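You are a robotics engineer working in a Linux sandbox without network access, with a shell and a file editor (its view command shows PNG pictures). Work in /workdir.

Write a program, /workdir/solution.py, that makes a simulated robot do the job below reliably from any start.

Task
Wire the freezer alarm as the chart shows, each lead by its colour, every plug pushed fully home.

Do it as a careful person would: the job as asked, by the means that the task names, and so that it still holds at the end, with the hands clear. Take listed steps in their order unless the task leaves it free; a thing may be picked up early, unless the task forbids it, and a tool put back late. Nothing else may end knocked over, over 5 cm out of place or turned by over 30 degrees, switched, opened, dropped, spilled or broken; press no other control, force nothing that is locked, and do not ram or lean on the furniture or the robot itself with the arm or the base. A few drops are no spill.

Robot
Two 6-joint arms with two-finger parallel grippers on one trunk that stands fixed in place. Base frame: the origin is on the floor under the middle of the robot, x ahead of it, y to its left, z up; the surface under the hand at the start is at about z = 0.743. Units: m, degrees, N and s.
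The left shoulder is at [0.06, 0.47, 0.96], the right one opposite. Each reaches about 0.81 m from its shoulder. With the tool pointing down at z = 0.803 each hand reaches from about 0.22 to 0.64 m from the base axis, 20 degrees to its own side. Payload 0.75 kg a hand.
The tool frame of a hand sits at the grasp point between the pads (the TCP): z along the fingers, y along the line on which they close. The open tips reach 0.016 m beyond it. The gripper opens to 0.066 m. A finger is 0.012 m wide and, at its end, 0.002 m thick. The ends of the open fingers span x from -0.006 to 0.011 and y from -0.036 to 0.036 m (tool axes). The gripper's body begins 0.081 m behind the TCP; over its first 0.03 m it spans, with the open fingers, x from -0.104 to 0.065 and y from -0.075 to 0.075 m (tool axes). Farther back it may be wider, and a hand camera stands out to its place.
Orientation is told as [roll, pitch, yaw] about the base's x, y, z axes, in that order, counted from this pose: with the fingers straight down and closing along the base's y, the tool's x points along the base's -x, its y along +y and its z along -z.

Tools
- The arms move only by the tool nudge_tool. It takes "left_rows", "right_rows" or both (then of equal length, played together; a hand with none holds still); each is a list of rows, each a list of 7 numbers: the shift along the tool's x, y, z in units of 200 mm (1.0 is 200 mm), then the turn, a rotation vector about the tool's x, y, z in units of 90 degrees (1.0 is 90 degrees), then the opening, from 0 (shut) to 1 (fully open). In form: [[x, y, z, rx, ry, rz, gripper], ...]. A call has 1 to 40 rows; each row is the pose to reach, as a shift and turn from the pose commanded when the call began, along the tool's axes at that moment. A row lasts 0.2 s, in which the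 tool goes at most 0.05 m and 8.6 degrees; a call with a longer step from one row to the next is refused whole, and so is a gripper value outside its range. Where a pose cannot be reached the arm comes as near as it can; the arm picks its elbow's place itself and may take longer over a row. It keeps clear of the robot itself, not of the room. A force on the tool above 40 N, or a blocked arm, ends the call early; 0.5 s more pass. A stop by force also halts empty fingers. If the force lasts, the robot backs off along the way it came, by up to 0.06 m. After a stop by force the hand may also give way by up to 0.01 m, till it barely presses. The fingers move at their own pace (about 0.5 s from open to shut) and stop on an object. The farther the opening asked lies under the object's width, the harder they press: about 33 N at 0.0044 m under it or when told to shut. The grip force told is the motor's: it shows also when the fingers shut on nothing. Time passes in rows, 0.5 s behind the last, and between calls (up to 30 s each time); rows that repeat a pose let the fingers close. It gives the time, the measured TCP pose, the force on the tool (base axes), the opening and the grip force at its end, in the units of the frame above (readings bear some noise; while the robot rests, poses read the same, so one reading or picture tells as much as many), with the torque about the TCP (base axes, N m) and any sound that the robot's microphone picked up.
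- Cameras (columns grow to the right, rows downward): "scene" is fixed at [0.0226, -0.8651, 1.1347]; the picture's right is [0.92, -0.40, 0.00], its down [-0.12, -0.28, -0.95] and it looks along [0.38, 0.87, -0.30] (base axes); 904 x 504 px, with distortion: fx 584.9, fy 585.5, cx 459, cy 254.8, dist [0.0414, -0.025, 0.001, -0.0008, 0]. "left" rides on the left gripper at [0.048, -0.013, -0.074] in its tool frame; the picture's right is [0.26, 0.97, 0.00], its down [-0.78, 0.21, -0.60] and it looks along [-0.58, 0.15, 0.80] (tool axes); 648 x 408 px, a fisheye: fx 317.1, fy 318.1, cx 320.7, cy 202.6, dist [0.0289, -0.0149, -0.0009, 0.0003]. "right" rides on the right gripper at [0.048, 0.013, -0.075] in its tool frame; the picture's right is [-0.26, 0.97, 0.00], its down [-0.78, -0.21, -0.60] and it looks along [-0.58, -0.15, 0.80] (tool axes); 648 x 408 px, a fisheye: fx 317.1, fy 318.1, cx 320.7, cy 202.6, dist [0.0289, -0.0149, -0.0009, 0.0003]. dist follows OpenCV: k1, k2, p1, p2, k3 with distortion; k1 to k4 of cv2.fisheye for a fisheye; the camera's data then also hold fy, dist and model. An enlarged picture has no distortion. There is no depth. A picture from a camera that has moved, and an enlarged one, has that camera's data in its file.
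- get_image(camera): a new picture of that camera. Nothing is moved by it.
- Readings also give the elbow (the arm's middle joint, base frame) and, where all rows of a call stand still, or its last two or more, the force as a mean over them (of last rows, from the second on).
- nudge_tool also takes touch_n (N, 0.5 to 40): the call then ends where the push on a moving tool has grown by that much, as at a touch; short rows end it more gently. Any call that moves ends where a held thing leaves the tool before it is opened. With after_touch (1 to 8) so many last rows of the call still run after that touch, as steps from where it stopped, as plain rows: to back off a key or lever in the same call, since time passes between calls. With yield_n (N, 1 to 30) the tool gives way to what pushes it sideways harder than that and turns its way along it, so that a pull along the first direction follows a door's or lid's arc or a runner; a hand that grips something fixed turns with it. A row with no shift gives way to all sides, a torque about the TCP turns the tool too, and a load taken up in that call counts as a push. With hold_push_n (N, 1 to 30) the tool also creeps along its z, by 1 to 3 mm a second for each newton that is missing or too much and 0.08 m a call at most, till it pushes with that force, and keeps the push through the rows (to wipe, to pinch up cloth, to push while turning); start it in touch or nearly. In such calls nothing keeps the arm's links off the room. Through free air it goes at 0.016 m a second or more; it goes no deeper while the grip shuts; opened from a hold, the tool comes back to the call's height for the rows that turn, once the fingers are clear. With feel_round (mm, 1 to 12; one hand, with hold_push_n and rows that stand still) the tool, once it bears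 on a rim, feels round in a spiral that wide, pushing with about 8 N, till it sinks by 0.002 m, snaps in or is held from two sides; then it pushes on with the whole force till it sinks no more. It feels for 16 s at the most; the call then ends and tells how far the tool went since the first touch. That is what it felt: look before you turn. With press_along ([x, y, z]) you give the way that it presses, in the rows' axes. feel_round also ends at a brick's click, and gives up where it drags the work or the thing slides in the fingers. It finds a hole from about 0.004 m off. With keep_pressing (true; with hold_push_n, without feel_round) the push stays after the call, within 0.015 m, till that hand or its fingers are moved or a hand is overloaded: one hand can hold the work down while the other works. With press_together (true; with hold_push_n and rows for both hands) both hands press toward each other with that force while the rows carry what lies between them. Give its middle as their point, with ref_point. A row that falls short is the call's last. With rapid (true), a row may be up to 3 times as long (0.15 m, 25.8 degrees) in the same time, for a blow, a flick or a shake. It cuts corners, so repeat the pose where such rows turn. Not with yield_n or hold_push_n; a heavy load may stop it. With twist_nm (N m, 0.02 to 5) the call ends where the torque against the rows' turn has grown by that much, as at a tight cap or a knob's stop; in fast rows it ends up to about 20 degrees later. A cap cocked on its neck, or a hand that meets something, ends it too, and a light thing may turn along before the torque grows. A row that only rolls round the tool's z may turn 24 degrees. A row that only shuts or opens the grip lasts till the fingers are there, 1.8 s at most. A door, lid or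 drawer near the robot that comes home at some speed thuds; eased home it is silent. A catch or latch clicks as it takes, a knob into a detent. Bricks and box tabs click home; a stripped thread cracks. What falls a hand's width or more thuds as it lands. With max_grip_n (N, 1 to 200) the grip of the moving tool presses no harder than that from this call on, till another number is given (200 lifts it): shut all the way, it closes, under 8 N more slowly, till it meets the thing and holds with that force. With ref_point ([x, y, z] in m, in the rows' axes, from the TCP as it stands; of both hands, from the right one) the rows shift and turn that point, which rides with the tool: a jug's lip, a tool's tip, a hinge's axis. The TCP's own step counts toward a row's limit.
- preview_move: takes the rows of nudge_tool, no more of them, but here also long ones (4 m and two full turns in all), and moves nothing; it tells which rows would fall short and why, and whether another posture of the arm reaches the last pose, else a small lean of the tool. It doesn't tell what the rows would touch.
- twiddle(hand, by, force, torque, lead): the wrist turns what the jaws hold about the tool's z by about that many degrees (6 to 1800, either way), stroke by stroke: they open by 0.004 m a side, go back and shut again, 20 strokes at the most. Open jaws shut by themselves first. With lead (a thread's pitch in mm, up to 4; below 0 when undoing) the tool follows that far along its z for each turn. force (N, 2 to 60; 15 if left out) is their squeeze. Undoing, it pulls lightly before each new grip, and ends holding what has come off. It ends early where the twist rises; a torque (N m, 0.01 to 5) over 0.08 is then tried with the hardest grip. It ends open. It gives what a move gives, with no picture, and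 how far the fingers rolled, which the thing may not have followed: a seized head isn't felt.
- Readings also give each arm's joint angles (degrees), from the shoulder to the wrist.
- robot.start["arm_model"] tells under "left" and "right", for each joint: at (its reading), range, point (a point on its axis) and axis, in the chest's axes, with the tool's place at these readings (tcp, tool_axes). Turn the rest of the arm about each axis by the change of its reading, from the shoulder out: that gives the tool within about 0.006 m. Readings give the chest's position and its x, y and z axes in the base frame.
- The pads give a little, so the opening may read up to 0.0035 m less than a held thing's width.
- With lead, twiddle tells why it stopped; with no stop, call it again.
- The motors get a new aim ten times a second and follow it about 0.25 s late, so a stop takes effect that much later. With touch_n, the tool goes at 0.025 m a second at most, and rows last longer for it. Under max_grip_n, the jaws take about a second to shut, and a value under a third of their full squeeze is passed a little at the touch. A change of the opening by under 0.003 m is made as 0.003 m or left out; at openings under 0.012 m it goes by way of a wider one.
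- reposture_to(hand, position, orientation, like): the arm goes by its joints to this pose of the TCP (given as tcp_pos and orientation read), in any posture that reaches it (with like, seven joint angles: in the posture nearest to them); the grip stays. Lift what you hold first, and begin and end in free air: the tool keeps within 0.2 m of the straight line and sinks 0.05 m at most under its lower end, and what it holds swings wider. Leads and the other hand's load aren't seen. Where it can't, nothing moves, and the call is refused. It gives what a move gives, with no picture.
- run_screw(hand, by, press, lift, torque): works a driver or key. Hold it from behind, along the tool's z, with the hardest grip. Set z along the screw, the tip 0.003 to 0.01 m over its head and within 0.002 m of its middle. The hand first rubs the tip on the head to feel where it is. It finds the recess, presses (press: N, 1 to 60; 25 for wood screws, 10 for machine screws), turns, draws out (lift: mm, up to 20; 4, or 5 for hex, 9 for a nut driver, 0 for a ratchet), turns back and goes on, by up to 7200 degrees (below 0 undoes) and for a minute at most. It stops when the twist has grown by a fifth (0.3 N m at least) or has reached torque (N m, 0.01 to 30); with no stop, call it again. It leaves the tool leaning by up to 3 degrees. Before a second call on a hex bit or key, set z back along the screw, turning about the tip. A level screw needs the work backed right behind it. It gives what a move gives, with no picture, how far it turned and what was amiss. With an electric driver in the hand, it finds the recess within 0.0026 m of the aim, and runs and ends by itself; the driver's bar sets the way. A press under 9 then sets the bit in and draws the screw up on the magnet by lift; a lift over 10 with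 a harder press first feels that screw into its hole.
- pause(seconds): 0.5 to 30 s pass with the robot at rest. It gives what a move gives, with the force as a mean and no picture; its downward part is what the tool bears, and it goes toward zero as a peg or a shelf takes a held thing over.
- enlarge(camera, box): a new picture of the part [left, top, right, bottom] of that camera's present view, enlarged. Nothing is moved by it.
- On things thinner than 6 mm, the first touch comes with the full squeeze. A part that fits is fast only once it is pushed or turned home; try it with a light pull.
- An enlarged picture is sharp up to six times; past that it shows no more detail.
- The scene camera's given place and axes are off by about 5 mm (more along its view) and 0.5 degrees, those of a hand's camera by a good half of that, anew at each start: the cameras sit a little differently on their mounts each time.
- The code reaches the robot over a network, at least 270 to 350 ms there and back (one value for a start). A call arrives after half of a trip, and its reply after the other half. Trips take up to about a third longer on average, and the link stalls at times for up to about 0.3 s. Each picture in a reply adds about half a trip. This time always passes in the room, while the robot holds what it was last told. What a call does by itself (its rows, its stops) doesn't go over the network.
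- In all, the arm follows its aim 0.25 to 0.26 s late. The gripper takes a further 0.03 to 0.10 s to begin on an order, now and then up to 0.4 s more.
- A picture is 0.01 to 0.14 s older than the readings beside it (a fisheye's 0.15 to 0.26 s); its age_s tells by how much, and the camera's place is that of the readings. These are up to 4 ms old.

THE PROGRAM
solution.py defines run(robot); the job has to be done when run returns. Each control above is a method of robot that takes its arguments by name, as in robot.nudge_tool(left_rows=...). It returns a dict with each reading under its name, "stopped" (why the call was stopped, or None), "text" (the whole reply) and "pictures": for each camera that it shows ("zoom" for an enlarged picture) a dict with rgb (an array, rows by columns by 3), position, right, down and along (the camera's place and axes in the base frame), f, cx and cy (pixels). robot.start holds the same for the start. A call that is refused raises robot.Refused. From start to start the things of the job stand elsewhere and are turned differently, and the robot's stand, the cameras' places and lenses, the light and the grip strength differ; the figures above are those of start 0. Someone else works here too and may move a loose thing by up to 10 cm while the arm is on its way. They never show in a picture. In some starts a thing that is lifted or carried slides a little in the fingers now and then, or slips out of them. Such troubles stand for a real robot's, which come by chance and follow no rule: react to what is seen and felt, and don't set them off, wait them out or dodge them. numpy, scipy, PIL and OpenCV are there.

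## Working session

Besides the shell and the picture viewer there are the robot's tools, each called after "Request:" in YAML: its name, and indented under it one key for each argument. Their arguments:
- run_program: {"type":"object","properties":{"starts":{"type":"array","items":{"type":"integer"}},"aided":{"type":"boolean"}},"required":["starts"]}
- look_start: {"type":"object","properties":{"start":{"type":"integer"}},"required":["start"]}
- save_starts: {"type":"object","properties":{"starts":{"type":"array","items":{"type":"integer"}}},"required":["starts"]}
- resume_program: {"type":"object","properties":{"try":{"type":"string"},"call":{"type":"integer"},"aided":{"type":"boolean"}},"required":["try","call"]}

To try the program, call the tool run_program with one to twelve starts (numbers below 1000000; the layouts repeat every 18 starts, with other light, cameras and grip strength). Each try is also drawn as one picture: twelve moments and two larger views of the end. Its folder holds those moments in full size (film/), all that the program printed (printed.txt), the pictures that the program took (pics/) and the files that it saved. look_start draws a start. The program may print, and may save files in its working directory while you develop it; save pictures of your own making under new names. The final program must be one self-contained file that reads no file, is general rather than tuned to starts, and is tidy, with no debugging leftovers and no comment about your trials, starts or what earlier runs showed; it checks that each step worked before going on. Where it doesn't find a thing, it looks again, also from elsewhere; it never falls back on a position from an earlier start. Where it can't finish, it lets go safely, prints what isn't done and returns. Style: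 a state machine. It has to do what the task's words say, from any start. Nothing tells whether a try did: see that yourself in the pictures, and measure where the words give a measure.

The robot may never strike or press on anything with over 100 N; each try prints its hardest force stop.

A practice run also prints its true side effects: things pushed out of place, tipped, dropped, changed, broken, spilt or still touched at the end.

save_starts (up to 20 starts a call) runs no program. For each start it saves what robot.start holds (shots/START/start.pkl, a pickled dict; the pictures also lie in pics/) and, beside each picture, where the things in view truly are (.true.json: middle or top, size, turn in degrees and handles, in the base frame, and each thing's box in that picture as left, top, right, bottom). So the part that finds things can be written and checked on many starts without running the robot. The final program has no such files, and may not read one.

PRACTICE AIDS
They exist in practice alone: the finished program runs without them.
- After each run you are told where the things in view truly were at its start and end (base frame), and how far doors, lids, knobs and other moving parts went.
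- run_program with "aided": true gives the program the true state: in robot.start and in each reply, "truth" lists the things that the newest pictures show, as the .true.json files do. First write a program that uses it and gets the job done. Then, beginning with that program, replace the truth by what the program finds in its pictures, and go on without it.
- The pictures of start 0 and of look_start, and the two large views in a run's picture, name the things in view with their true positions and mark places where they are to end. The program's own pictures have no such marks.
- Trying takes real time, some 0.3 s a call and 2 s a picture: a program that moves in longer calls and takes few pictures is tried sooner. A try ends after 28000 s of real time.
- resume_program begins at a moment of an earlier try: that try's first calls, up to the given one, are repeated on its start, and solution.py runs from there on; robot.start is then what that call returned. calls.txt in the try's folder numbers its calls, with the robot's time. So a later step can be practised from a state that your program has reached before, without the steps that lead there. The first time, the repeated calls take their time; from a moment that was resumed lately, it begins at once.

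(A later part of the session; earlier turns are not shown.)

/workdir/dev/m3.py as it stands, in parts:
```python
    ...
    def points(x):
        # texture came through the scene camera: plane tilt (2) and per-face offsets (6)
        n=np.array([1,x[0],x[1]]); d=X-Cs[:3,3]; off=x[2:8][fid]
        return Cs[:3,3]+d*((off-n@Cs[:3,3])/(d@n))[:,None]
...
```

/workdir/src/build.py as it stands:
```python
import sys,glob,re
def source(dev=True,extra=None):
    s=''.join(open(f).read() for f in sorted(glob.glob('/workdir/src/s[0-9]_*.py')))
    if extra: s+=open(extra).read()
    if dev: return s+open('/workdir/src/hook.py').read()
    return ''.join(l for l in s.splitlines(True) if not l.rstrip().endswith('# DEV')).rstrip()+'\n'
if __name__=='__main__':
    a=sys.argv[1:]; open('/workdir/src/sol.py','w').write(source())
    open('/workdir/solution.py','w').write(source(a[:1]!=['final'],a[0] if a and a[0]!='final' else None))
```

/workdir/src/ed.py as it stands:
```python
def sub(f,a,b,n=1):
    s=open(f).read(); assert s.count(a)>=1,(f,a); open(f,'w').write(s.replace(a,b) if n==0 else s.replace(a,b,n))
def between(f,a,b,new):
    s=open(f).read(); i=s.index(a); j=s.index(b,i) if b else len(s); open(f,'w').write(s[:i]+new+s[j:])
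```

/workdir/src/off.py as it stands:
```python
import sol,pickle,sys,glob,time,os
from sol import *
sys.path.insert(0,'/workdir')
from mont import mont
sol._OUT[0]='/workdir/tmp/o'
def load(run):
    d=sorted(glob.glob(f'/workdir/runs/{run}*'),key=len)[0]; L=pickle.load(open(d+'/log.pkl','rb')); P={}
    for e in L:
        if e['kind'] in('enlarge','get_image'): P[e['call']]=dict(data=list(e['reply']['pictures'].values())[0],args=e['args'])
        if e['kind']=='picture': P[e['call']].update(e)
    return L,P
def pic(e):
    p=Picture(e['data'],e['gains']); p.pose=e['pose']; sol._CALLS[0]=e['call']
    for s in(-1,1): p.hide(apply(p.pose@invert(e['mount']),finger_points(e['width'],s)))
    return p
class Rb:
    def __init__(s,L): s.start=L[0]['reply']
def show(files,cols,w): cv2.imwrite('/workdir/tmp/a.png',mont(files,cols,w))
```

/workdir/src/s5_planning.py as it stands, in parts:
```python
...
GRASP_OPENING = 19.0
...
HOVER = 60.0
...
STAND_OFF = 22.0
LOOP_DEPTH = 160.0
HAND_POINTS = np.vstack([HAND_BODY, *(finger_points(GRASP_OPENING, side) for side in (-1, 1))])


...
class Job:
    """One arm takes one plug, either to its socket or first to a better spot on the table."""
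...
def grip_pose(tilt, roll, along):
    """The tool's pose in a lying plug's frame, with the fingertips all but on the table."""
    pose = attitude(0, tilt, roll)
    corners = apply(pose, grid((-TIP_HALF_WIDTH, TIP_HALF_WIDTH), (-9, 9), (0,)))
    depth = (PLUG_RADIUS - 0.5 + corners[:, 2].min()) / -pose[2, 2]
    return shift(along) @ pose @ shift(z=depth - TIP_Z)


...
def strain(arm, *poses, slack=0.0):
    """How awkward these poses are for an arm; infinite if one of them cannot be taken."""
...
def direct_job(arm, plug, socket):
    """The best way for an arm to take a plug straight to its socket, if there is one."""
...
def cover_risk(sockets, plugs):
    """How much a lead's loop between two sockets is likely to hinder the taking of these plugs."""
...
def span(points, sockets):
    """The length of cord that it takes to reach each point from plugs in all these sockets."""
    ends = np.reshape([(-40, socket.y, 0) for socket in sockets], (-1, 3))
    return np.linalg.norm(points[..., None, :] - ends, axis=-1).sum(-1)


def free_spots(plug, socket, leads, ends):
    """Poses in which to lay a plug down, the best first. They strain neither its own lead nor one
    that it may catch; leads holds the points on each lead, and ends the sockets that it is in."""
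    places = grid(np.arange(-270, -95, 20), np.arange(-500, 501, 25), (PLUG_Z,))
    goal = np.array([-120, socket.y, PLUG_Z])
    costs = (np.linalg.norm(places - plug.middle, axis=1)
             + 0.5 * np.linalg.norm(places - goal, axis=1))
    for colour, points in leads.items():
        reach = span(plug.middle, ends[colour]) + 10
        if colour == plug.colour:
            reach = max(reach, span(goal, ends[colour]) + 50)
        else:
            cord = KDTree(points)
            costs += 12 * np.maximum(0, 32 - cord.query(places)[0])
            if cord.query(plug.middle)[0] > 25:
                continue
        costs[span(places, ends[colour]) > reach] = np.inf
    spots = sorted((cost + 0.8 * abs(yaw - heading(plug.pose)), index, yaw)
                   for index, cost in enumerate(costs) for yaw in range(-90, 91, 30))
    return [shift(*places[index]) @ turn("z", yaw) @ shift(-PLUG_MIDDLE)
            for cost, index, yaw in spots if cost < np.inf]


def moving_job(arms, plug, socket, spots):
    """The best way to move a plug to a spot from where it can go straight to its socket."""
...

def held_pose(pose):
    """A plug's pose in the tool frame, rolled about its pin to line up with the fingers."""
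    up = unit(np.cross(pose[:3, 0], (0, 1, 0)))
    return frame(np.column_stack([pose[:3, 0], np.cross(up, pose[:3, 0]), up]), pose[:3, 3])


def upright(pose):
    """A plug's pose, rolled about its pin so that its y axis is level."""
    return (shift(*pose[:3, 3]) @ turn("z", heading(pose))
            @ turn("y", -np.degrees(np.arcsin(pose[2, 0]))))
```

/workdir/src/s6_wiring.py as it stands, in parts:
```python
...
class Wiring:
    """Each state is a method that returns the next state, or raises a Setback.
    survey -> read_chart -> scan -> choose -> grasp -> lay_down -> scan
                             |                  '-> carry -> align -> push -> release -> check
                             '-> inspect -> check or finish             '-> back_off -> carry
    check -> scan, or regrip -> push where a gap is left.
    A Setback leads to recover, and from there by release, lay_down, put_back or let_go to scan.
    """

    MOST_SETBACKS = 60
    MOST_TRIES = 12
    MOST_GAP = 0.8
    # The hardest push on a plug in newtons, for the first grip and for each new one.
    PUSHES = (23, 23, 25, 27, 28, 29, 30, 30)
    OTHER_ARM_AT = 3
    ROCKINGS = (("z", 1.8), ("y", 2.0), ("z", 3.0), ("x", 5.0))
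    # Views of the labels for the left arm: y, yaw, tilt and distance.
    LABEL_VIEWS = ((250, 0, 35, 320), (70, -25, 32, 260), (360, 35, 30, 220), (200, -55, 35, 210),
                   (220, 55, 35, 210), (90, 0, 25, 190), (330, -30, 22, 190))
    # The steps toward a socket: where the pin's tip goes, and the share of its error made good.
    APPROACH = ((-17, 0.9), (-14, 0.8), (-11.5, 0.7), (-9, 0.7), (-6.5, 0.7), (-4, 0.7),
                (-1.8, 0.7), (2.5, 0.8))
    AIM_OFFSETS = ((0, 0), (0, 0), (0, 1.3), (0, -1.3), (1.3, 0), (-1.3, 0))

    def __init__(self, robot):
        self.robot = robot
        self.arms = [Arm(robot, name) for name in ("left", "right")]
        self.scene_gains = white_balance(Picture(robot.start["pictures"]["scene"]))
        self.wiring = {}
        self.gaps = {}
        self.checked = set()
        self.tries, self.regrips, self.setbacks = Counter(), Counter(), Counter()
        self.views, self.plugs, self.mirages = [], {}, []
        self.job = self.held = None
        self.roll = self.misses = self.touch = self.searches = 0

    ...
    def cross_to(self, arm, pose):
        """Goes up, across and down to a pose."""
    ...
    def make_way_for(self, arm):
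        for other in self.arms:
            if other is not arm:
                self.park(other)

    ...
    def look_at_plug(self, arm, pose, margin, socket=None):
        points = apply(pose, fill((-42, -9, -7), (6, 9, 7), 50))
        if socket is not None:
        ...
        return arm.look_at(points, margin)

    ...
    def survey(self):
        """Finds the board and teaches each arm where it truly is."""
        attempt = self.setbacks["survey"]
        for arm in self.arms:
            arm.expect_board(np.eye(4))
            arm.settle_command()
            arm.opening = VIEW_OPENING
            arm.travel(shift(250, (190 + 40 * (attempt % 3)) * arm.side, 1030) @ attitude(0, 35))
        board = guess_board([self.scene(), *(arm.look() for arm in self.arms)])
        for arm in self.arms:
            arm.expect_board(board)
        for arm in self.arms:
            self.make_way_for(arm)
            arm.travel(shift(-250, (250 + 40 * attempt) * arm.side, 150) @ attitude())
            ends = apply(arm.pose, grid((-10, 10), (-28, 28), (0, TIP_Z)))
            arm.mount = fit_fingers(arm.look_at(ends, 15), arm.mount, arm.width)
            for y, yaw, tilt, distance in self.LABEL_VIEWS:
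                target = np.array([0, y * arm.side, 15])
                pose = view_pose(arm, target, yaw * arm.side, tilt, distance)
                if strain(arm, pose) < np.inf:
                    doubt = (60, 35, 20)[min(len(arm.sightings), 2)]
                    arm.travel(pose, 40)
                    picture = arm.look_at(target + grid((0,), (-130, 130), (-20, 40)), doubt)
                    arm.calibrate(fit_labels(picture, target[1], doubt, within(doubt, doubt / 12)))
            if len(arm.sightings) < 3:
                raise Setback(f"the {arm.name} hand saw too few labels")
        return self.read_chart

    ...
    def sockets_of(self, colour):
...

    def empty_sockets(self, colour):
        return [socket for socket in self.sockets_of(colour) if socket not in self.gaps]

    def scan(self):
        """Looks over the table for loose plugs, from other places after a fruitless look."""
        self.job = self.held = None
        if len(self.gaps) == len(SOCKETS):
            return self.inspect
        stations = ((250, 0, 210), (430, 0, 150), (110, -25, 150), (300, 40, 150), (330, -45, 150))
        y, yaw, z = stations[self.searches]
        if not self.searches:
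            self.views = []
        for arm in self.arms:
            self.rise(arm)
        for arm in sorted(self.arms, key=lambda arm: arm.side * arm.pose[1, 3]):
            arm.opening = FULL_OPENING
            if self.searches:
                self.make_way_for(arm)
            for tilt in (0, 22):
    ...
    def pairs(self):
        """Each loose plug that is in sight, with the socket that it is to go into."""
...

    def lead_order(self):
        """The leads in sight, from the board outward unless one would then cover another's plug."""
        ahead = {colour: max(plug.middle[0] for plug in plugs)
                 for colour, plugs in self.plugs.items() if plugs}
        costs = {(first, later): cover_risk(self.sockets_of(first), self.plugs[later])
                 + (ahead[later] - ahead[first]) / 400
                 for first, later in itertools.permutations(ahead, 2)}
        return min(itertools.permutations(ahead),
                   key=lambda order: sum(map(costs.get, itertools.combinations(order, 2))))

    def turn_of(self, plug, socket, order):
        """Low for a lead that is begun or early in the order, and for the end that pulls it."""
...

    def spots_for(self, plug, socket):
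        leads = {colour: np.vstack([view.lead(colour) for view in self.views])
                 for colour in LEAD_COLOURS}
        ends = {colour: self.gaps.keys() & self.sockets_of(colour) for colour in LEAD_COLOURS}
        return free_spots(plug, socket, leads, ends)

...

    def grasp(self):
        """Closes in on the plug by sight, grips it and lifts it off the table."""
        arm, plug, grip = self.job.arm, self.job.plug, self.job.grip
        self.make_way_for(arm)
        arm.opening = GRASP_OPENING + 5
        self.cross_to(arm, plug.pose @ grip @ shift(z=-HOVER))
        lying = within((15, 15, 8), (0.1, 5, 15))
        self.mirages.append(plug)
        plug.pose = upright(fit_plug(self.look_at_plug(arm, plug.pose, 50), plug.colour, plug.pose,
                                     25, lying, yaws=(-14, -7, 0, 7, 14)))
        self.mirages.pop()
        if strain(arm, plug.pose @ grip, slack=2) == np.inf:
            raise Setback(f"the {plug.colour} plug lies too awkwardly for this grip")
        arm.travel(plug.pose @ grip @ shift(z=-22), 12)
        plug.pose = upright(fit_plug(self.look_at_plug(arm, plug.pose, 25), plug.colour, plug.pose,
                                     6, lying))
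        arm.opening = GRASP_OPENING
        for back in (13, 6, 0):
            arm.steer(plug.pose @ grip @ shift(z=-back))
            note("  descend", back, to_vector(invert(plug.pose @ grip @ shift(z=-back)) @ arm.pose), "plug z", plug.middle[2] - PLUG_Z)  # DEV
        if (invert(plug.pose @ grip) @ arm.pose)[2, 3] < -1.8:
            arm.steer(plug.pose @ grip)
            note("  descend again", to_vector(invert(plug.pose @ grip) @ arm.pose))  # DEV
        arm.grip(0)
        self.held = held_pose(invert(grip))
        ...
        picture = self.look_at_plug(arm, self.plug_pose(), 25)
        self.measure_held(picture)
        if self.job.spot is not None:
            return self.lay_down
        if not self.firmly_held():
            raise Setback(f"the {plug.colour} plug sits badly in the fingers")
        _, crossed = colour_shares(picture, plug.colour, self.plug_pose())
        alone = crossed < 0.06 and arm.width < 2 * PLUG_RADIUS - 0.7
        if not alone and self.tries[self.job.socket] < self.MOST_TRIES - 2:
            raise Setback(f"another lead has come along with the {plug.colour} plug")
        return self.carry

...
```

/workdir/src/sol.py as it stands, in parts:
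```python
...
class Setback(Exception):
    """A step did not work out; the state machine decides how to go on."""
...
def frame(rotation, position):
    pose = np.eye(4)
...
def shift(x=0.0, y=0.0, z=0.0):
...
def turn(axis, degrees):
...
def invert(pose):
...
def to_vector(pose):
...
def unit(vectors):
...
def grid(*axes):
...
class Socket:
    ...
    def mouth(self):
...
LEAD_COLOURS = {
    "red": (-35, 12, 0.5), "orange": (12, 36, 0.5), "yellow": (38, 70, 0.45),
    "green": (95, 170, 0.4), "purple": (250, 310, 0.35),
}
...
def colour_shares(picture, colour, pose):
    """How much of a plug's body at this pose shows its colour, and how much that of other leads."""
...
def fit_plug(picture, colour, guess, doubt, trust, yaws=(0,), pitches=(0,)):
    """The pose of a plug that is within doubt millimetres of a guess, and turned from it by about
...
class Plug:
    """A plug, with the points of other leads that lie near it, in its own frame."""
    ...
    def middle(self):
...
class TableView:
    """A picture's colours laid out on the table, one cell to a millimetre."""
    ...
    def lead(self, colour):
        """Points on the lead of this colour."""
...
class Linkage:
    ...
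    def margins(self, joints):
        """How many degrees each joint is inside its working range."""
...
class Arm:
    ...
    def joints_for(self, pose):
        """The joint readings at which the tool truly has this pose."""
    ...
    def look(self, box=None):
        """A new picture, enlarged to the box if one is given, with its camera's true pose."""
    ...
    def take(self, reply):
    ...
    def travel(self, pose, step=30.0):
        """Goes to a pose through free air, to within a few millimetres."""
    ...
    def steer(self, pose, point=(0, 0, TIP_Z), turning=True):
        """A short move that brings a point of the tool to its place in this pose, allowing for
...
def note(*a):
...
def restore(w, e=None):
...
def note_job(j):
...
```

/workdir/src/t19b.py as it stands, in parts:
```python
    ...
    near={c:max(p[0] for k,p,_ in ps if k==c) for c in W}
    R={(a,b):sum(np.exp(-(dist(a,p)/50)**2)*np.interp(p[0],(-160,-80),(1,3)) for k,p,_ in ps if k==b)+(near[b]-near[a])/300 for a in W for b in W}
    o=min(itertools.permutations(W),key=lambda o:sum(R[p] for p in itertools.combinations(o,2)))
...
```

View /workdir/tmp/a.png

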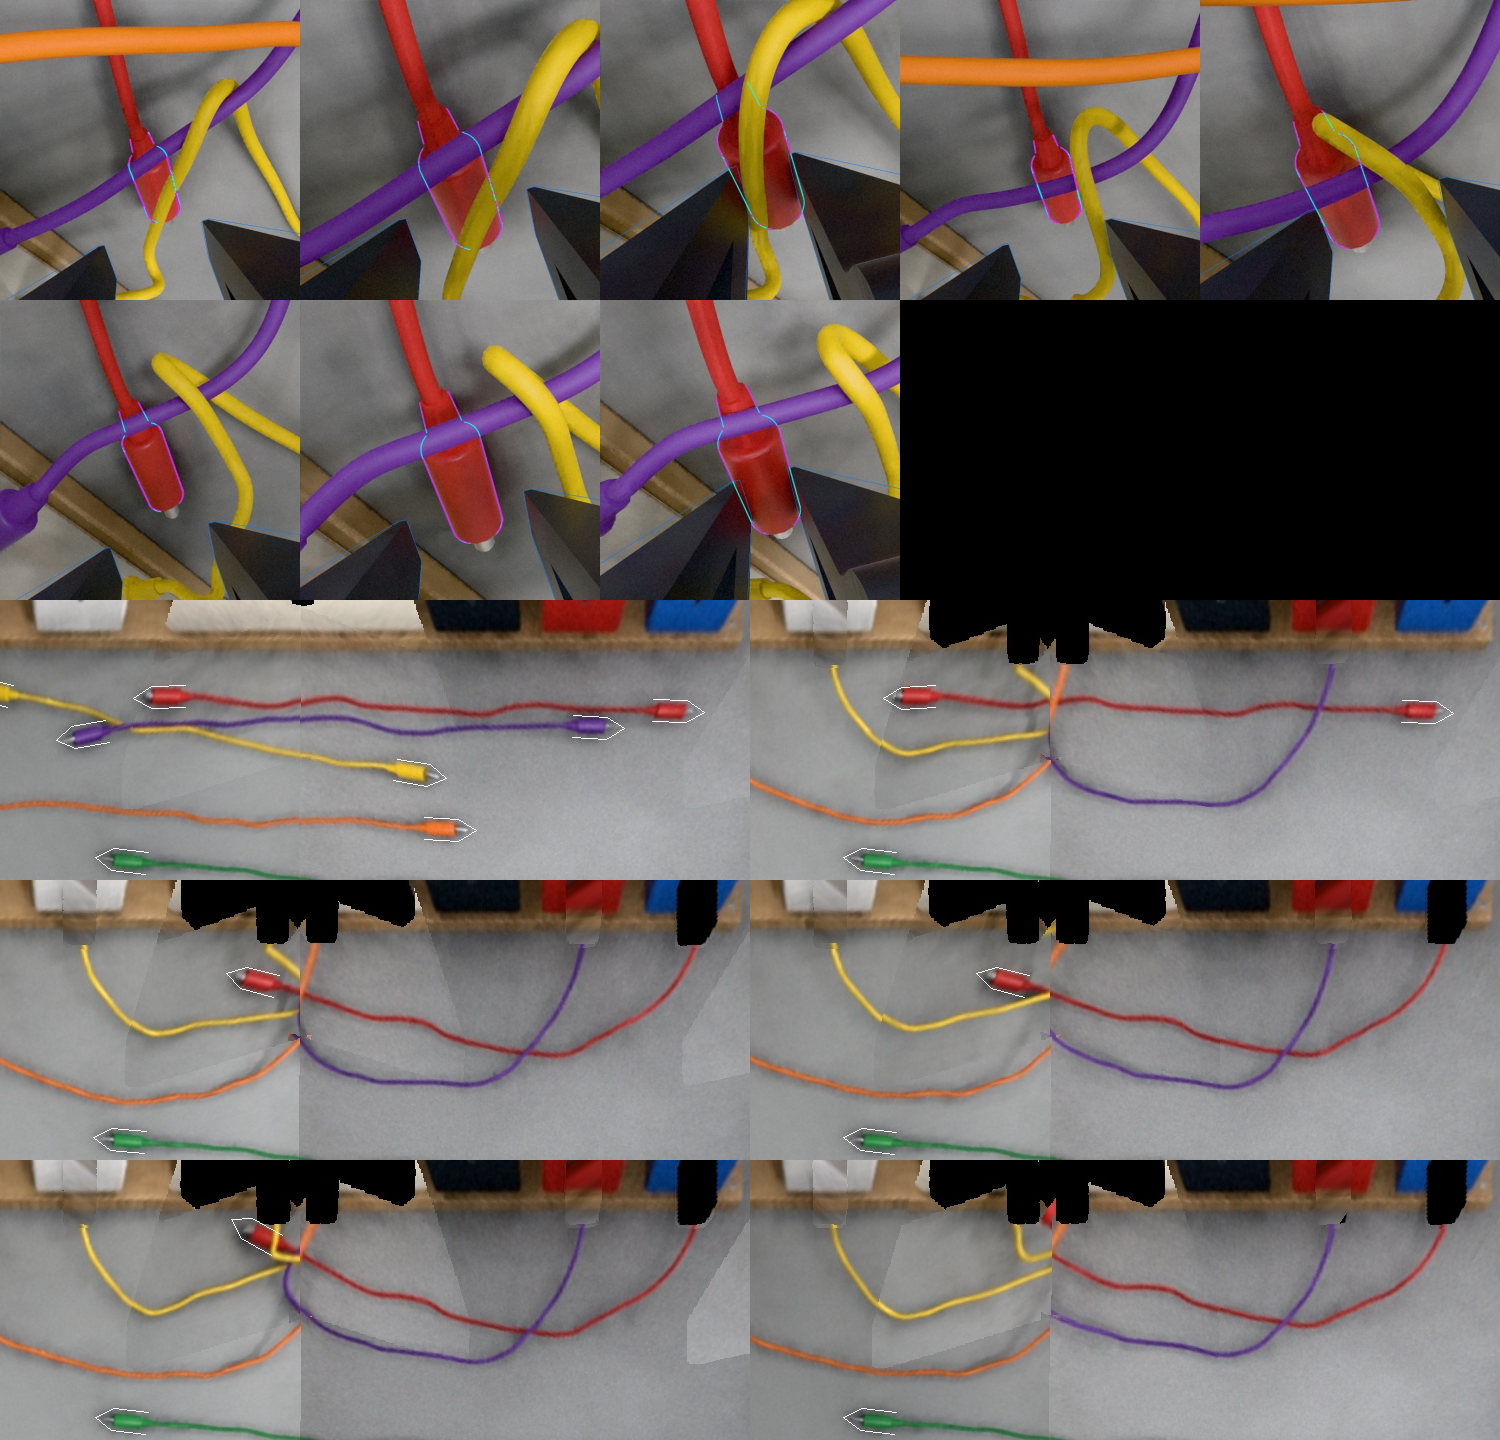

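```bash
cd /workdir/src; cat > p1.py <<'EOF'
from ed import *
sub('s5_planning.py','''            if cord.query(plug.middle)[0] > 25:
                continue
''','''            if cord.query(plug.middle)[0] > 25:
                continue
            reach = max(reach, np.percentile(span(points, ends[colour]), 70))
''')
sub('s5_planning.py','''def held_pose(pose):''','''def cord_pose(points, place):
    """The middle of the piece of a cord round a place, with x along the cord."""
    piece = points[np.linalg.norm(points - place, axis=1) < 20]
    if len(piece) < 8:
        raise Setback("the cord is not where it was expected")
    x, y, _ = np.linalg.eigh(np.cov(piece.T))[1][:, -1]
    return shift(*piece.mean(0)) @ turn("z", np.degrees(np.arctan2(y, x)))


def pulling_job(arms, colour, end, leads, sockets):
    """The best way to draw a lead's loose end into the open; its other end is in these sockets."""
    cord = leads[colour]
    others = KDTree(np.vstack([points for points in leads.values() if points is not cord]))

    def crowding(points):
        return (np.maximum(0, 45 - others.query(points)[0])
                + np.maximum(0, abs(points[..., 0] + 170) - 60) / 2)

    holds = cord[np.unique(cord // 15, axis=0, return_index=True)[1]]
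    holds = holds[KDTree(cord).query_ball_point(holds, 19, return_length=True) > 20][:, None]
    ways = grid(np.arange(-140, 141, 20), np.arange(-140, 141, 20), (0,))
    goals, tails = holds + ways, np.linalg.norm(holds - end, axis=2)
    pulls = np.linalg.norm(goals - end, axis=2) - tails
    costs = (2 * crowding(holds) + 2 * crowding(end + unit(goals - end) * pulls[..., None])
             + sum(crowding(holds + part * ways) for part in (0.3, 0.7, 1)) / 3
             + (np.linalg.norm(ways, axis=1) + tails) / 10)
    costs[(tails < 45) | (pulls < 45) | (span(goals, sockets) > span(holds, sockets))] = np.inf
    for index in np.argsort(costs.min(1))[:np.isfinite(costs).any(1).sum()]:
        way, jobs = shift(*ways[costs[index].argmin()]), []
        for arm, yaw, tilt in itertools.product(arms, (0, 180), (0, 12, -12)):
            pose, grip = cord_pose(cord, holds[index]) @ turn("z", yaw), grip_pose(tilt, 0, 0)
            cost = abs(tilt) + strain(arm, pose @ grip, way @ pose @ grip, shift(z=90) @ pose @ grip)
            jobs.append(Job(None, arm, cost, Plug(colour, pose), grip, way @ pose))
        job = min(jobs, key=lambda job: job.cost)
        if job.cost < np.inf:
            return job
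    return None


def held_pose(pose):''')
between('s6_wiring.py','    def spots_for(','    def grasp(','''    def leads(self):
        """The points on each lead, from the views that were near enough to place them well."""
        def near(view, points):
            return points[np.linalg.norm(points[:, :2] - view.eye[:2], axis=1) < 380]

        return {colour: np.vstack([near(view, view.lead(colour)) for view in self.views])
                for colour in LEAD_COLOURS}

    def spots_for(self, plug, socket):
        ends = {colour: self.filled_sockets(colour) for colour in LEAD_COLOURS}
        return free_spots(plug, socket, self.leads(), ends)

    def plan_grasp(self, plug, socket):
        jobs = list(filter(None, (direct_job(arm, plug, socket) for arm in self.arms)))
        for job in jobs:
            job.cost += 60 * (self.tries[socket] % 4 == 3)
        if all(job.cost > 40 for job in jobs):
            jobs.append(moving_job(self.arms, plug, socket, self.spots_for(plug, socket)))
        self.job = min(filter(None, jobs), key=lambda job: job.cost, default=None)
        return self.job is not None

    def plan_pull(self, colour, end=None):
        """Plans to pull on a lead; without an end given, the one that is out of sight is meant."""
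        leads, filled = self.leads(), self.filled_sockets(colour)
        cord, self.job = leads[colour], None
        if self.pulls[colour] < self.MOST_PULLS and len(cord):
            if end is None:
                known = ([socket.mouth[:3, 3] for socket in filled]
                         + [plug.middle for plug in self.plugs[colour]] + [cord.mean(0)])
                end = cord[np.linalg.norm(cord - known[0], axis=1).argsort()[int(0.97 * len(cord))]]
            self.job = pulling_job(self.arms, colour, end, leads, filled)
            note("PULL", colour, "end", end)  # DEV
        self.pulls[colour] += 1
        return self.job is not None

    def hindered(self, plug, socket):
        """Whether a plug lies below plugs that are in their sockets, or has proved hard to take."""
        x, y, _ = plug.middle
        sheltered = x > -100 and any(abs(y - other.y) < 55 for other in self.gaps)
        return (socket in self.snagged
                or sheltered and self.pulls[plug.colour] < 2 + self.tries[socket])

    def choose(self):
        """Picks the next plug and the way to take it."""
        order = self.lead_order()
        for plug, socket in sorted(self.pairs(), key=lambda pair: self.turn_of(*pair, order)):
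            if self.tries[socket] >= self.MOST_TRIES:
                continue
            if self.hindered(plug, socket) and self.plan_pull(plug.colour, plug.middle):
                self.snagged.discard(socket)
                return self.pull
            if self.plan_grasp(plug, socket):
                self.tries[socket] += 1
                if self.tries[socket] % 2 == 0:
                    self.snagged.add(socket)
                return self.grasp
            if self.plan_pull(plug.colour, plug.middle):
                return self.pull
        self.searches = (self.searches + 1) % len(self.STATIONS)
        if self.searches:
            return self.scan
        if self.mirages:
            self.mirages = []
            return self.scan
        for colour, plugs in self.plugs.items():
            if len(plugs) < len(self.empty_sockets(colour)) and self.plan_pull(colour):
                return self.pull
        return self.inspect

    def hover(self, height):
        """Begins a job with the open hand over the thing to be gripped."""
        job = self.job
        note_job(job)  # DEV
        self.searches = self.misses = self.touch = 0
        self.checked.clear()
        self.make_way_for(job.arm)
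        job.arm.opening = GRASP_OPENING + 5
        self.cross_to(job.arm, job.plug.pose @ job.grip @ shift(z=-height))

    def pull(self):
        """Draws a plug that is hidden or hard to get at into the open by its cord."""
        arm, cord, grip = self.job.arm, self.job.plug, self.job.grip
        self.hover(35)
        seen = cord_pose(TableView(arm.look()).lead(cord.colour), cord.pose[:3, 3])
        pose = frame(cord.pose[:3, :3], seen[:3, 3]) @ grip
        for back in (18, 8, 0, -1):
            arm.steer(pose @ shift(z=-back))
        arm.grip(0)
        note("cord moved", seen[:3, 3] - cord.pose[:3, 3], "at", to_vector(invert(pose) @ arm.pose), "width", arm.width)  # DEV
        arm.travel(shift(z=10) @ pose, 6)
        arm.travel(shift(z=10) @ self.job.spot @ grip, 8)
        return self.let_go

''')
sub('s6_wiring.py','''        self.make_way_for(arm)
        arm.opening = GRASP_OPENING + 5
        self.cross_to(arm, plug.pose @ grip @ shift(z=-HOVER))
''','''        self.hover(HOVER)
''')
sub('s6_wiring.py','''        plug.pose = upright(fit_plug(self.look_at_plug(arm, plug.pose, 25), plug.colour, plug.pose,
                                     6, lying))
''','''        picture = self.look_at_plug(arm, plug.pose, 25)
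        plug.pose = upright(fit_plug(picture, plug.colour, plug.pose, 6, lying))
        if colour_shares(picture, plug.colour, plug.pose)[1] > 0.1 and self.pulls[plug.colour] < 3:
            self.snagged.add(self.job.socket)
            raise Setback(f"another lead lies across the {plug.colour} plug")
''')
sub('s6_wiring.py','''    def empty_sockets(''','''    def filled_sockets(self, colour):
        return [socket for socket in self.sockets_of(colour) if socket in self.gaps]

    def empty_sockets(''')
sub('s6_wiring.py','''        stations = ((250, 0, 210), (430, 0, 150), (110, -25, 150), (300, 40, 150), (330, -45, 150))
        y, yaw, z = stations[self.searches]
''','''        y, yaw, z = self.STATIONS[self.searches]
''')
sub('s6_wiring.py','''    # The steps toward a socket''','''    # Places from which the left arm looks over the table: y, yaw and z.
    STATIONS = ((250, 0, 210), (430, 0, 150), (110, -25, 150), (300, 40, 150), (330, -45, 150))
    # The steps toward a socket''')
sub('s6_wiring.py','    MOST_TRIES = 12\n','    MOST_TRIES = 12\n    MOST_PULLS = 10\n')
sub('s6_wiring.py','''        self.checked = set()
        self.tries, self.regrips, self.setbacks = Counter(), Counter(), Counter()
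''','''        self.checked, self.snagged = set(), set()
        self.tries, self.pulls, self.regrips, self.setbacks = (Counter() for _ in range(4))
''')
between('s6_wiring.py','        ahead = {colour: max(','        return min(itertools.permutations(ahead)','''        haste = {colour: np.interp(max(plug.middle[0] for plug in plugs), (-330, -130, 0), (0, 1, 8))
                 for colour, plugs in self.plugs.items() if plugs}
        costs = {(first, later): haste[later] + cover_risk(self.sockets_of(first), self.plugs[later])
                 for first, later in itertools.permutations(haste, 2)}
''')
sub('s6_wiring.py','return min(itertools.permutations(ahead)','return min(itertools.permutations(haste)')
sub('s6_wiring.py','("z", 3.0)','("z", 2.6)')
EOF
python3 p1.py; rm p1.py; python3 build.py
sed -i 's/+(near\[b\]-near\[a\])\/300/+np.interp(near[b],(-330,-130,0),(0,1,8))/' t19b.py; python3 t19b.py | tr '\n' ';'; echo
cat > t21.py <<'EOF'
from off import *
ims=[]
for run,call,force in (('030_start16',483,None),('030_start16',560,'red'),('026_start6',655,'yellow'),('029_start8',471,None),('029_start8',555,None),('030_start14',586,None),('029_start7',515,'yellow'),('030_start13',546,'yellow')):
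    L,P=load(run); w=Wiring(Rb(L))
    e=[e for e in L if e['kind']=='state' and e['call']==call and e['state']=='choose'][0]; restore(w,e)
    w.views=[TableView(pic(P[c])) for c in [c for c in sorted(P) if c<=call and P[c]['args'].get('box') is None][-4:]]
    t=time.time(); r=w.plan_pull(force) if force else w.choose().__name__; print(run,call,r,round(time.time()-t,1))
    im=cv2.imread(f'../runs/{run}/fit_{call:04d}_map.jpg'); px=lambda p:(int(627-p[1]),int(39-p[0]))
    if w.job:
        note_job(w.job); cv2.arrowedLine(im,px(w.job.plug.pose[:3,3]),px(w.job.spot[:3,3]),(0,0,0),2)
        for p in w.leads()[w.job.plug.colour][::5]: cv2.circle(im,px(p),1,(255,255,0),-1)
    ims.append(im[:,150:1100])
show(ims,2,700)
EOF
python3 t21.py | grep -v PULL | cut -c1-150
```

```text
0 rpyog rpygo p>y(-131) y>g(-184);1 pgyro pygro p>y(-138);2 pyrgo pyrgo y>r(-150) y>g(-178);3 yrpog rypgo y>p(-96);4 pryog prygo p>y(-138) r>o(-186);5 pyrgo pyrgo;6 pgyor pgyor p>y(-149) g>y(-149);7 pgyro pgyro p>y(-121) p>r(-152);8 pgryo prgyo p>g(-94) r>y(-125) g>y(-125);9 poyrg pyorg p>o(-105);10 ypgro ypgor y>p(-88) p>r(-177);11 rpygo prygo r>y(-113) y>g(-203);12 pyrog pryog r>o(-120);13 pryog prygo p>y(-139);14 rpoyg rpoyg r>y(-115) o>y(-179);15 pgyor pgyro p>g(-129) p>y(-145) g>y(-145);16 yrpog yrpog y>p(-104) p>o(-191);17 pyorg pyorg p>y(-126) p>r(-168) y>g(-175) o>r(-152) o>g(-175);
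030_start16 483 pull 0.1
#483 JOB red [-122.17 -165.75] 66.80 -> None right tilt 0.00 roll 0.00 along 0.00 cost 0.00 SPOT [-176.66 -292.88] 67
030_start16 560 True 0.1
#560 JOB red [-111.03 -174.88] 74.40 -> None right tilt 0.00 roll 0.00 along 0.00 cost 0.00 SPOT [-147.26 -301.39] 74
026_start6 655 True 0.1
#655 JOB yellow [-183.26   93.68] 81.36 -> None left tilt 0.00 roll 0.00 along 0.00 cost 0.00 SPOT [-121.16  207.52] 81
029_start8 471 pull 0.1
#471 JOB green [ -99.75 -180.22] -83.84 -> None right tilt 0.00 roll 0.00 along 0.00 cost 6.64 SPOT [-118.24 -114.14] -84
029_start8 555 pull 0.1
#555 JOB green [-111.37   11.  ] 85.64 -> None left tilt 0.00 roll 0.00 along 0.00 cost 4.04 SPOT [-230.3   -75.04] 86
030_start14 586 grasp 0.3
#586 JOB red [-56.   59.5] -84.00 -> the alarm's DC IN right tilt 18.00 roll 16.00 along -14.24 cost 27.46 Traceback (most recent call last):
  File "/workdir/src/t21.py", line 10, in <module>
    note_job(w.job); cv2.arrowedLine(im,px(w.job.plug.pose[:3,3]),px(w.job.spot[:3,3]),(0,0,0),2)
                                                                     ~~~~~~~~~~^^^^^^
TypeError: 'NoneType' object is not subscriptable
```

View /workdir/tmp/a.png

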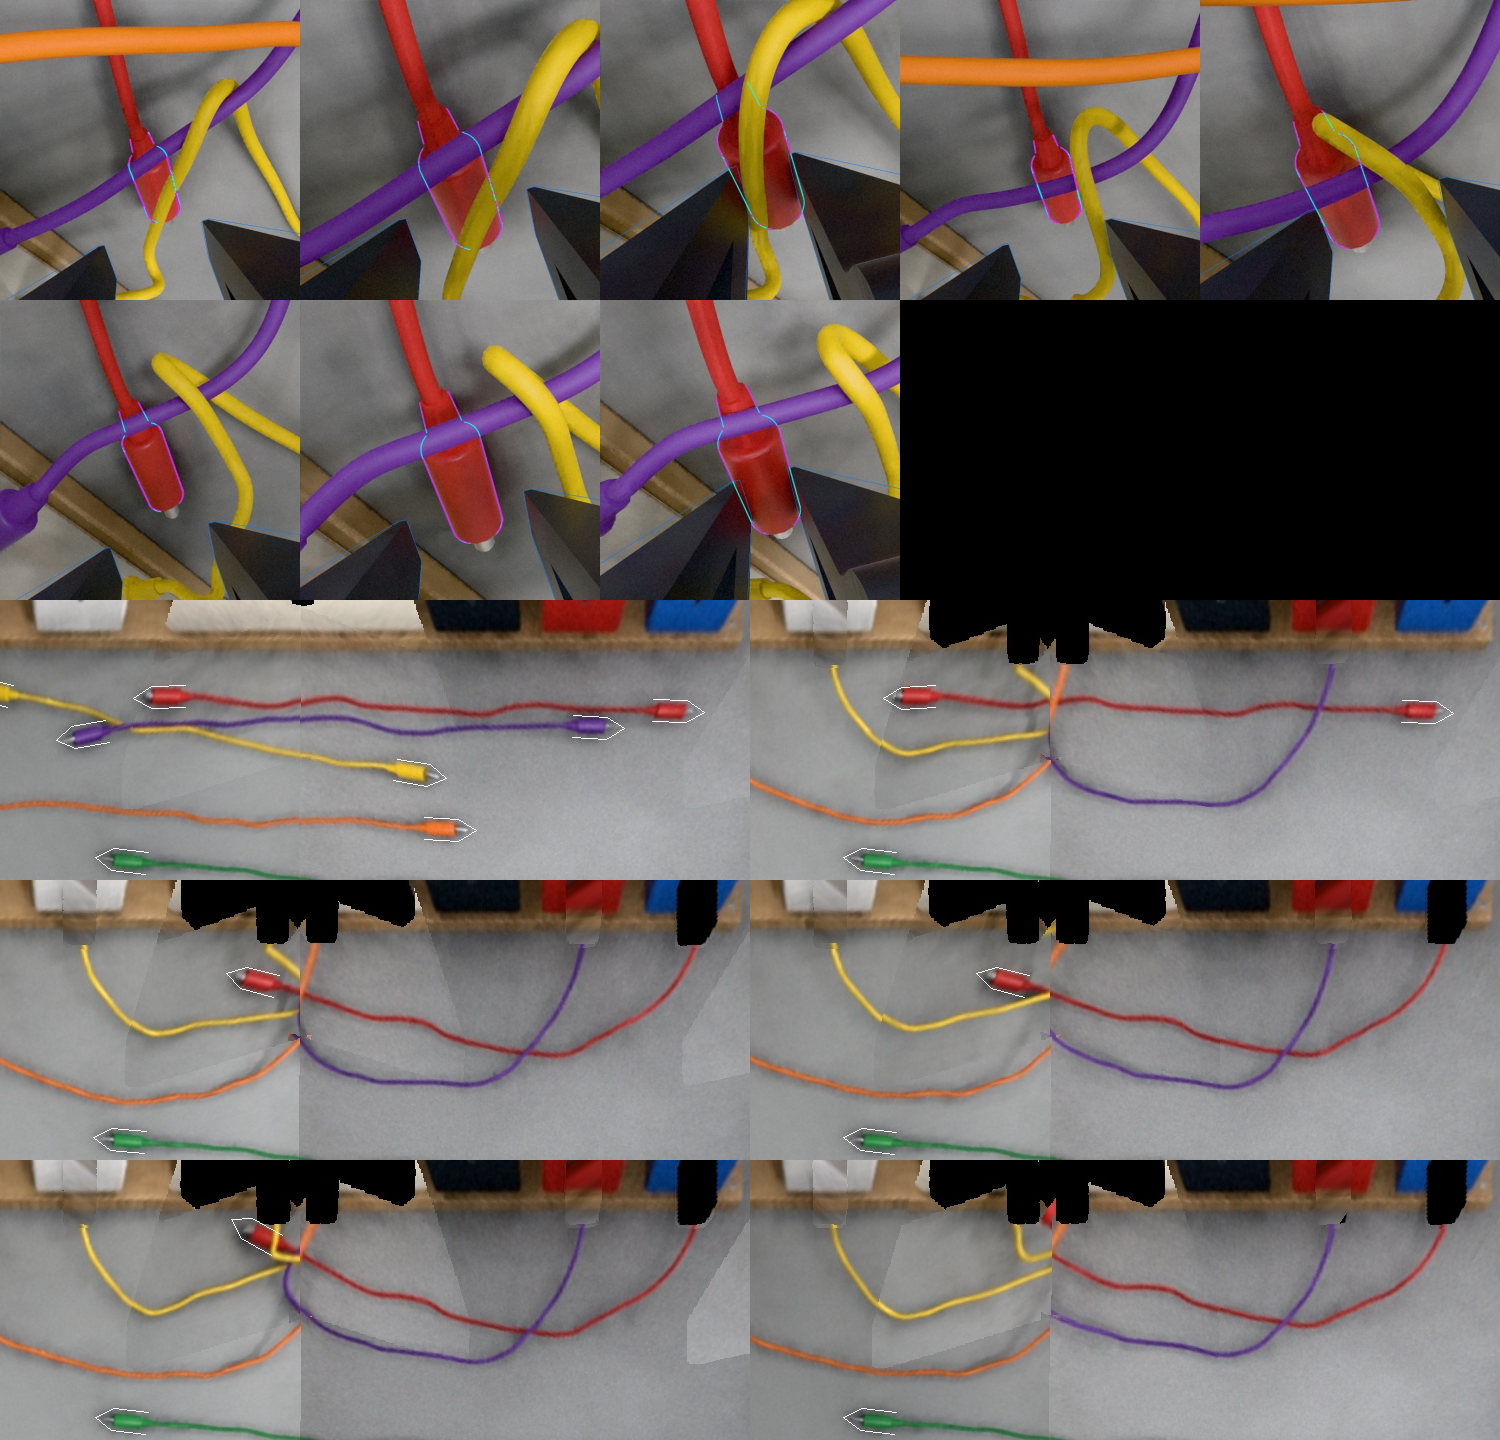

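```bash
cd /workdir/src; sed -i 's/    if w.job:/    print([(p.colour,p.middle,w.hindered(p,s)) for p,s in w.pairs()],[s.y for s in w.gaps]) if call==586 else 0\n    if w.job and w.job.spot is not None:/' t21.py; python3 t21.py | tail -9 | cut -c1-250
```

```text
#586 PULL red end [-56.   59.5 -38.5]
030_start14 586 grasp 0.3
[('red', array([-56. ,  59.5, -38.5]), True)] [0, -280, 220, 45, 90, -180, 360, -45, -380]
#515 PULL yellow end [-177.   -90.   -38.5]
029_start7 515 True 0.1
#515 JOB yellow [-170.59   15.85] 90.50 -> None left tilt 0.00 roll 0.00 along 0.00 cost 4.21 SPOT [-210.71  129.85] 91
#546 PULL yellow end [-137.   -56.   -38.5]
030_start13 546 True 0.1
#546 JOB yellow [-121.45  222.31] -172.02 -> None left tilt 0.00 roll 0.00 along 0.00 cost 1.99 SPOT [-35.31 300.36] -172
```

View /workdir/tmp/a.png

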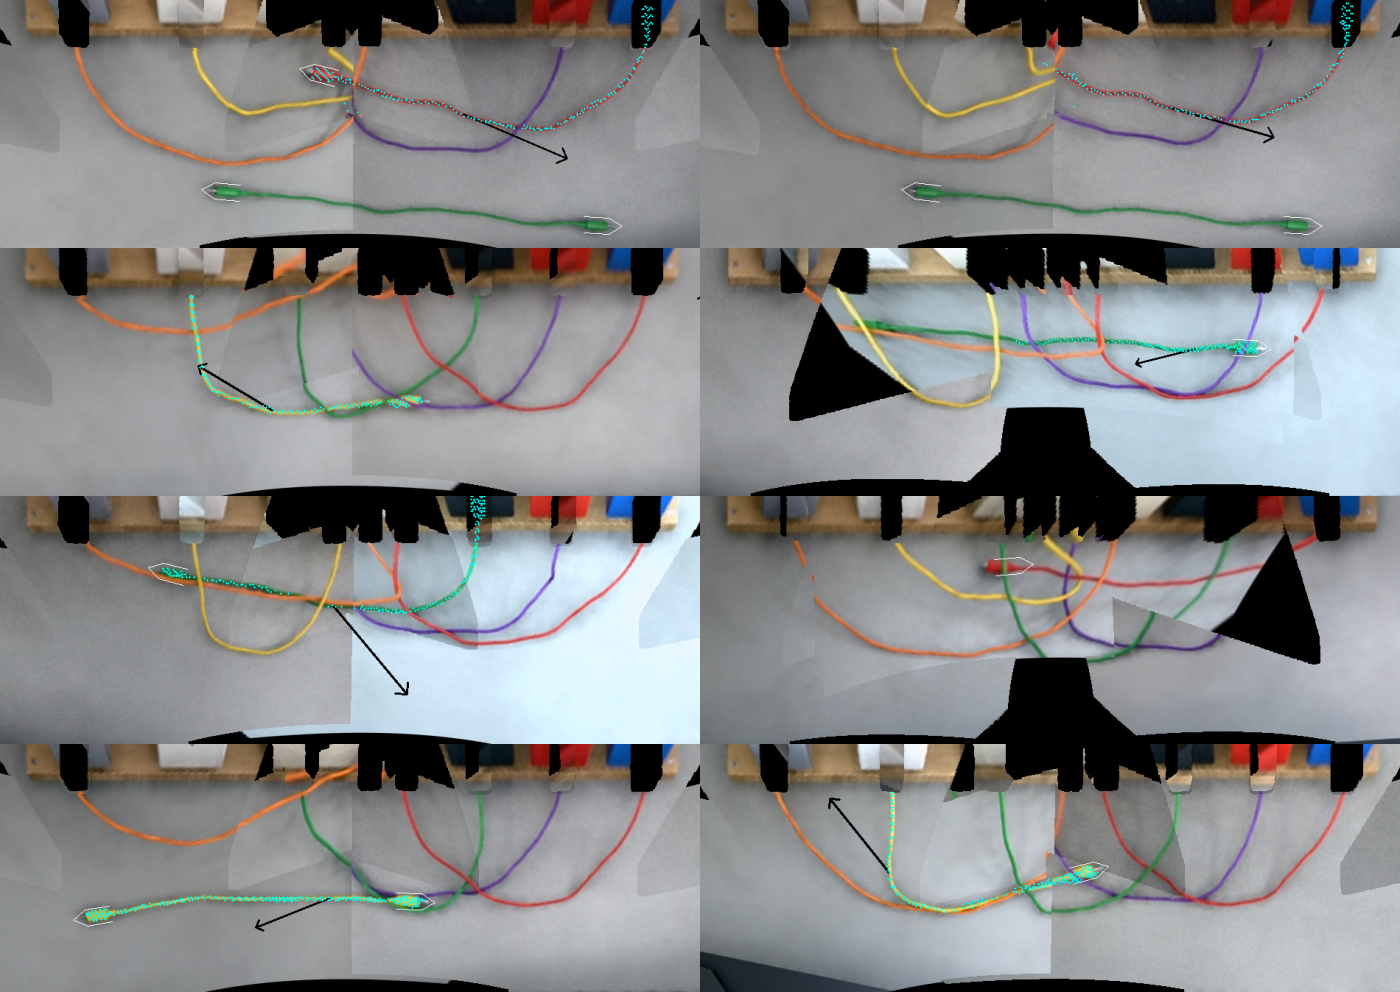

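```bash
cd /workdir/src; cat > p1.py <<'EOF'
from ed import *
between('s5_planning.py','def pulling_job(','def held_pose(','''def pulls(cord, end, others, sockets):
    """Places on a cord, each with the cost and way of its best pull on the loose end, the best
    first. The cost is CROWDED or more where the fingers would meet one of the other leads."""
    def crowding(points):
        return (np.maximum(0, 45 - others.query(points)[0])
                + np.maximum(0, abs(points[..., 0] + 170) - 60) / 2)

    holds = cord[np.unique(cord // 15, axis=0, return_index=True)[1]]
    holds = holds[KDTree(cord).query_ball_point(holds, 19, return_length=True) > 20][:, None]
    ways = grid(np.arange(-140, 141, 20), np.arange(-140, 141, 20), (0,))
    goals, tails = holds + ways, np.linalg.norm(holds - end, axis=2)
    drawn = np.linalg.norm(goals - end, axis=2) - tails
    room = np.min([others.query(holds + part * ways)[0] for part in np.linspace(0, 1, 9)], axis=0)
    costs = (crowding(holds) + 2 * crowding(end + unit(goals - end) * drawn[..., None])
             + (np.linalg.norm(ways, axis=1) + tails) / 10 + CROWDED * (room < 15))
    usable = (tails > 45) & (drawn > 35) & (abs(goals[..., 0] + 175) < 100)
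    if sockets:
        before, after = span(holds, sockets), span(goals, sockets)
        usable &= (before > 120) & (after > 60) & (after < before)
    costs[~usable] = np.inf
    return sorted(((row.min(), hold, ways[row.argmin()]) for hold, row in zip(holds, costs)),
                  key=lambda pull: pull[0])


def pulling_job(arms, colour, end, leads, sockets, most_cost):
    """The best way to draw a lead's loose end into the open; its other end is in these sockets."""
    others = KDTree(np.vstack([points for name, points in leads.items() if name != colour]))
    for cost, hold, way in pulls(leads[colour], end, others, sockets):
        if cost >= most_cost:
            break
        jobs = []
        for arm, yaw, tilt in itertools.product(arms, (0, 180), (0, 12, -12)):
            pose, grip = cord_pose(leads[colour], hold) @ turn("z", yaw), grip_pose(tilt, 0, 0)
            spot = shift(*way) @ pose
            effort = abs(tilt) + strain(arm, pose @ grip, spot @ grip, shift(z=90) @ pose @ grip)
            jobs.append(Job(None, arm, effort, Plug(colour, pose), grip, spot))
        job = min(jobs, key=lambda job: job.cost)
        if job.cost < np.inf:
            return job
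    return None


''')
sub('s5_planning.py','LOOP_DEPTH = 160.0\n','LOOP_DEPTH = 160.0\nCROWDED = 1000.0\n')
between('s6_wiring.py','    def plan_pull(','    def hindered(','''    def plan_pull(self, colour, plug=None, most_cost=np.inf):
        """Plans to draw out this plug of a lead, or else the one that is out of sight."""
        leads, filled = self.leads(), self.filled_sockets(colour)
        cord = leads[colour]
        if self.pulls[colour] >= self.MOST_PULLS or not len(cord):
            return False
        known = ([socket.mouth[:3, 3] for socket in filled]
                 + [other.middle for other in self.plugs[colour]] + [cord.mean(0)])
        far_end = cord[np.linalg.norm(cord - known[0], axis=1).argsort()[int(0.97 * len(cord))]]
        self.job = pulling_job(self.arms, colour, plug.middle if plug else far_end, leads, filled,
                               most_cost)
        self.pulls[colour] += self.job is not None
        note("PULL", colour, "end", plug.middle if plug else far_end, self.job is not None)  # DEV
        return self.job is not None

''')
sub('s6_wiring.py','''            if self.hindered(plug, socket) and self.plan_pull(plug.colour, plug.middle):''','''            if self.hindered(plug, socket) and self.plan_pull(plug.colour, plug, CROWDED):''')
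sub('s6_wiring.py','if self.plan_pull(plug.colour, plug.middle):','if self.plan_pull(plug.colour, plug):')
sub('s6_wiring.py','''        if colour_shares(picture, plug.colour, plug.pose)[1] > 0.1 and self.pulls[plug.colour] < 3:
            self.snagged.add(self.job.socket)
''','''        if colour_shares(picture, plug.colour, plug.pose)[1] > 0.1 and self.tries[socket] < 3:
            self.snagged.add(socket)
''')
sub('s6_wiring.py','''        arm, plug, grip = self.job.arm, self.job.plug, self.job.grip
''','''        arm, plug, grip, socket = self.job.arm, self.job.plug, self.job.grip, self.job.socket
''')
sub('s6_wiring.py','self.tries[self.job.socket] < self.MOST_TRIES - 2','self.tries[socket] < self.MOST_TRIES - 2')
EOF
python3 p1.py; rm p1.py; python3 build.py
cat >> t21.py <<'EOF'
L,P=load('030_start14'); w=Wiring(Rb(L)); call=586
e=[e for e in L if e['kind']=='state' and e['call']==call and e['state']=='choose'][0]; restore(w,e)
w.views=[TableView(pic(P[c])) for c in [c for c in sorted(P) if c<=call and P[c]['args'].get('box') is None][-4:]]
le=w.leads(); print([v.eye for v in w.views],{k:len(v) for k,v in le.items()}, le['red'].min(0), le['red'].max(0))
for p in pulls(le['red'],np.array([-56,59,-38.5]),KDTree(np.vstack([v for k,v in le.items() if k!='red'])),w.filled_sockets('red'))[:4]:
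    print(p); a=w.arms[1]; q=cord_pose(le['red'],p[1])@grip_pose(0,0,0); print(a.linkage.margins(a.joints_for(q)),a.linkage.margins(a.joints_for(shift(z=90)@q)))
EOF
python3 t21.py | grep -v PULL | cut -c1-250
```

```text
030_start16 483 pull 0.2
#483 JOB red [-99.6  -85.84] 79.45 -> None right tilt 0.00 roll 0.00 along 0.00 cost 1.49 SPOT [-137.04 -192.08] 79
030_start16 560 True 0.1
#560 JOB red [ -89.39 -117.97] 86.45 -> None right tilt 0.00 roll 0.00 along 0.00 cost 0.00 SPOT [-128.53 -204.  ] 86
026_start6 655 True 0.1
#655 JOB yellow [-183.26   93.68] 81.36 -> None left tilt 0.00 roll 0.00 along 0.00 cost 0.00 SPOT [-121.16  207.52] 81
029_start8 471 pull 0.1
#471 JOB green [ -99.75 -180.22] -83.84 -> None right tilt 0.00 roll 0.00 along 0.00 cost 6.64 SPOT [-118.24 -114.14] -84
029_start8 555 grasp 0.3
030_start14 586 grasp 0.1
[('red', array([-56. ,  59.5, -38.5]), True)] [0, -280, 220, 45, 90, -180, 360, -45, -380]
029_start7 515 True 0.1
#515 JOB yellow [-170.59   15.85] 90.50 -> None left tilt 0.00 roll 0.00 along 0.00 cost 4.21 SPOT [-210.71  129.85] 91
030_start13 546 True 0.2
#546 JOB yellow [-158.49   41.33] -78.55 -> None left tilt 0.00 roll 0.00 along 0.00 cost 0.00 SPOT [-195.71   67.6 ] -79
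[array([-335.5 ,  232.93,  261.92]), array([-310.61,  413.62,  226.79]), array([-334.87,  413.96,  203.36]), array([-307.29, -416.3 ,  220.37])] {'red': 401, 'orange': 1112, 'yellow': 393, 'green': 381, 'purple': 312} [ -73.  -380.   -38.5] [ 39.   8
(np.float64(1077.088880173038), array([[-59. ,   6. , -38.5]]), array([ -80., -140.,    0.]))
[108.39  18.68  47.76 148.41  48.98 134.95] [108.39  27.68  45.69 148.42  51.95 134.94]
(np.float64(1084.303519558749), array([[-63. ,   0. , -38.5]]), array([ -80., -140.,    0.]))
[108.71  19.36  49.18 148.42  48.26 139.18] [108.71  28.46  47.13 148.42  52.61 139.16]
(np.float64(1097.895411137747), array([[-69. , -14. , -38.5]]), array([ -80., -140.,    0.]))
[109.49  21.24  53.06 148.41  46.26 137.52] [109.49  30.6   51.07 148.42  54.41 137.5 ]
(np.float64(inf), array([[-61. ,  16. , -38.5]]), array([-140., -140.,    0.]))
[107.74  17.47  45.27 148.4   50.25 127.91] [107.74  26.32  43.16 148.41  50.79 127.89]
```

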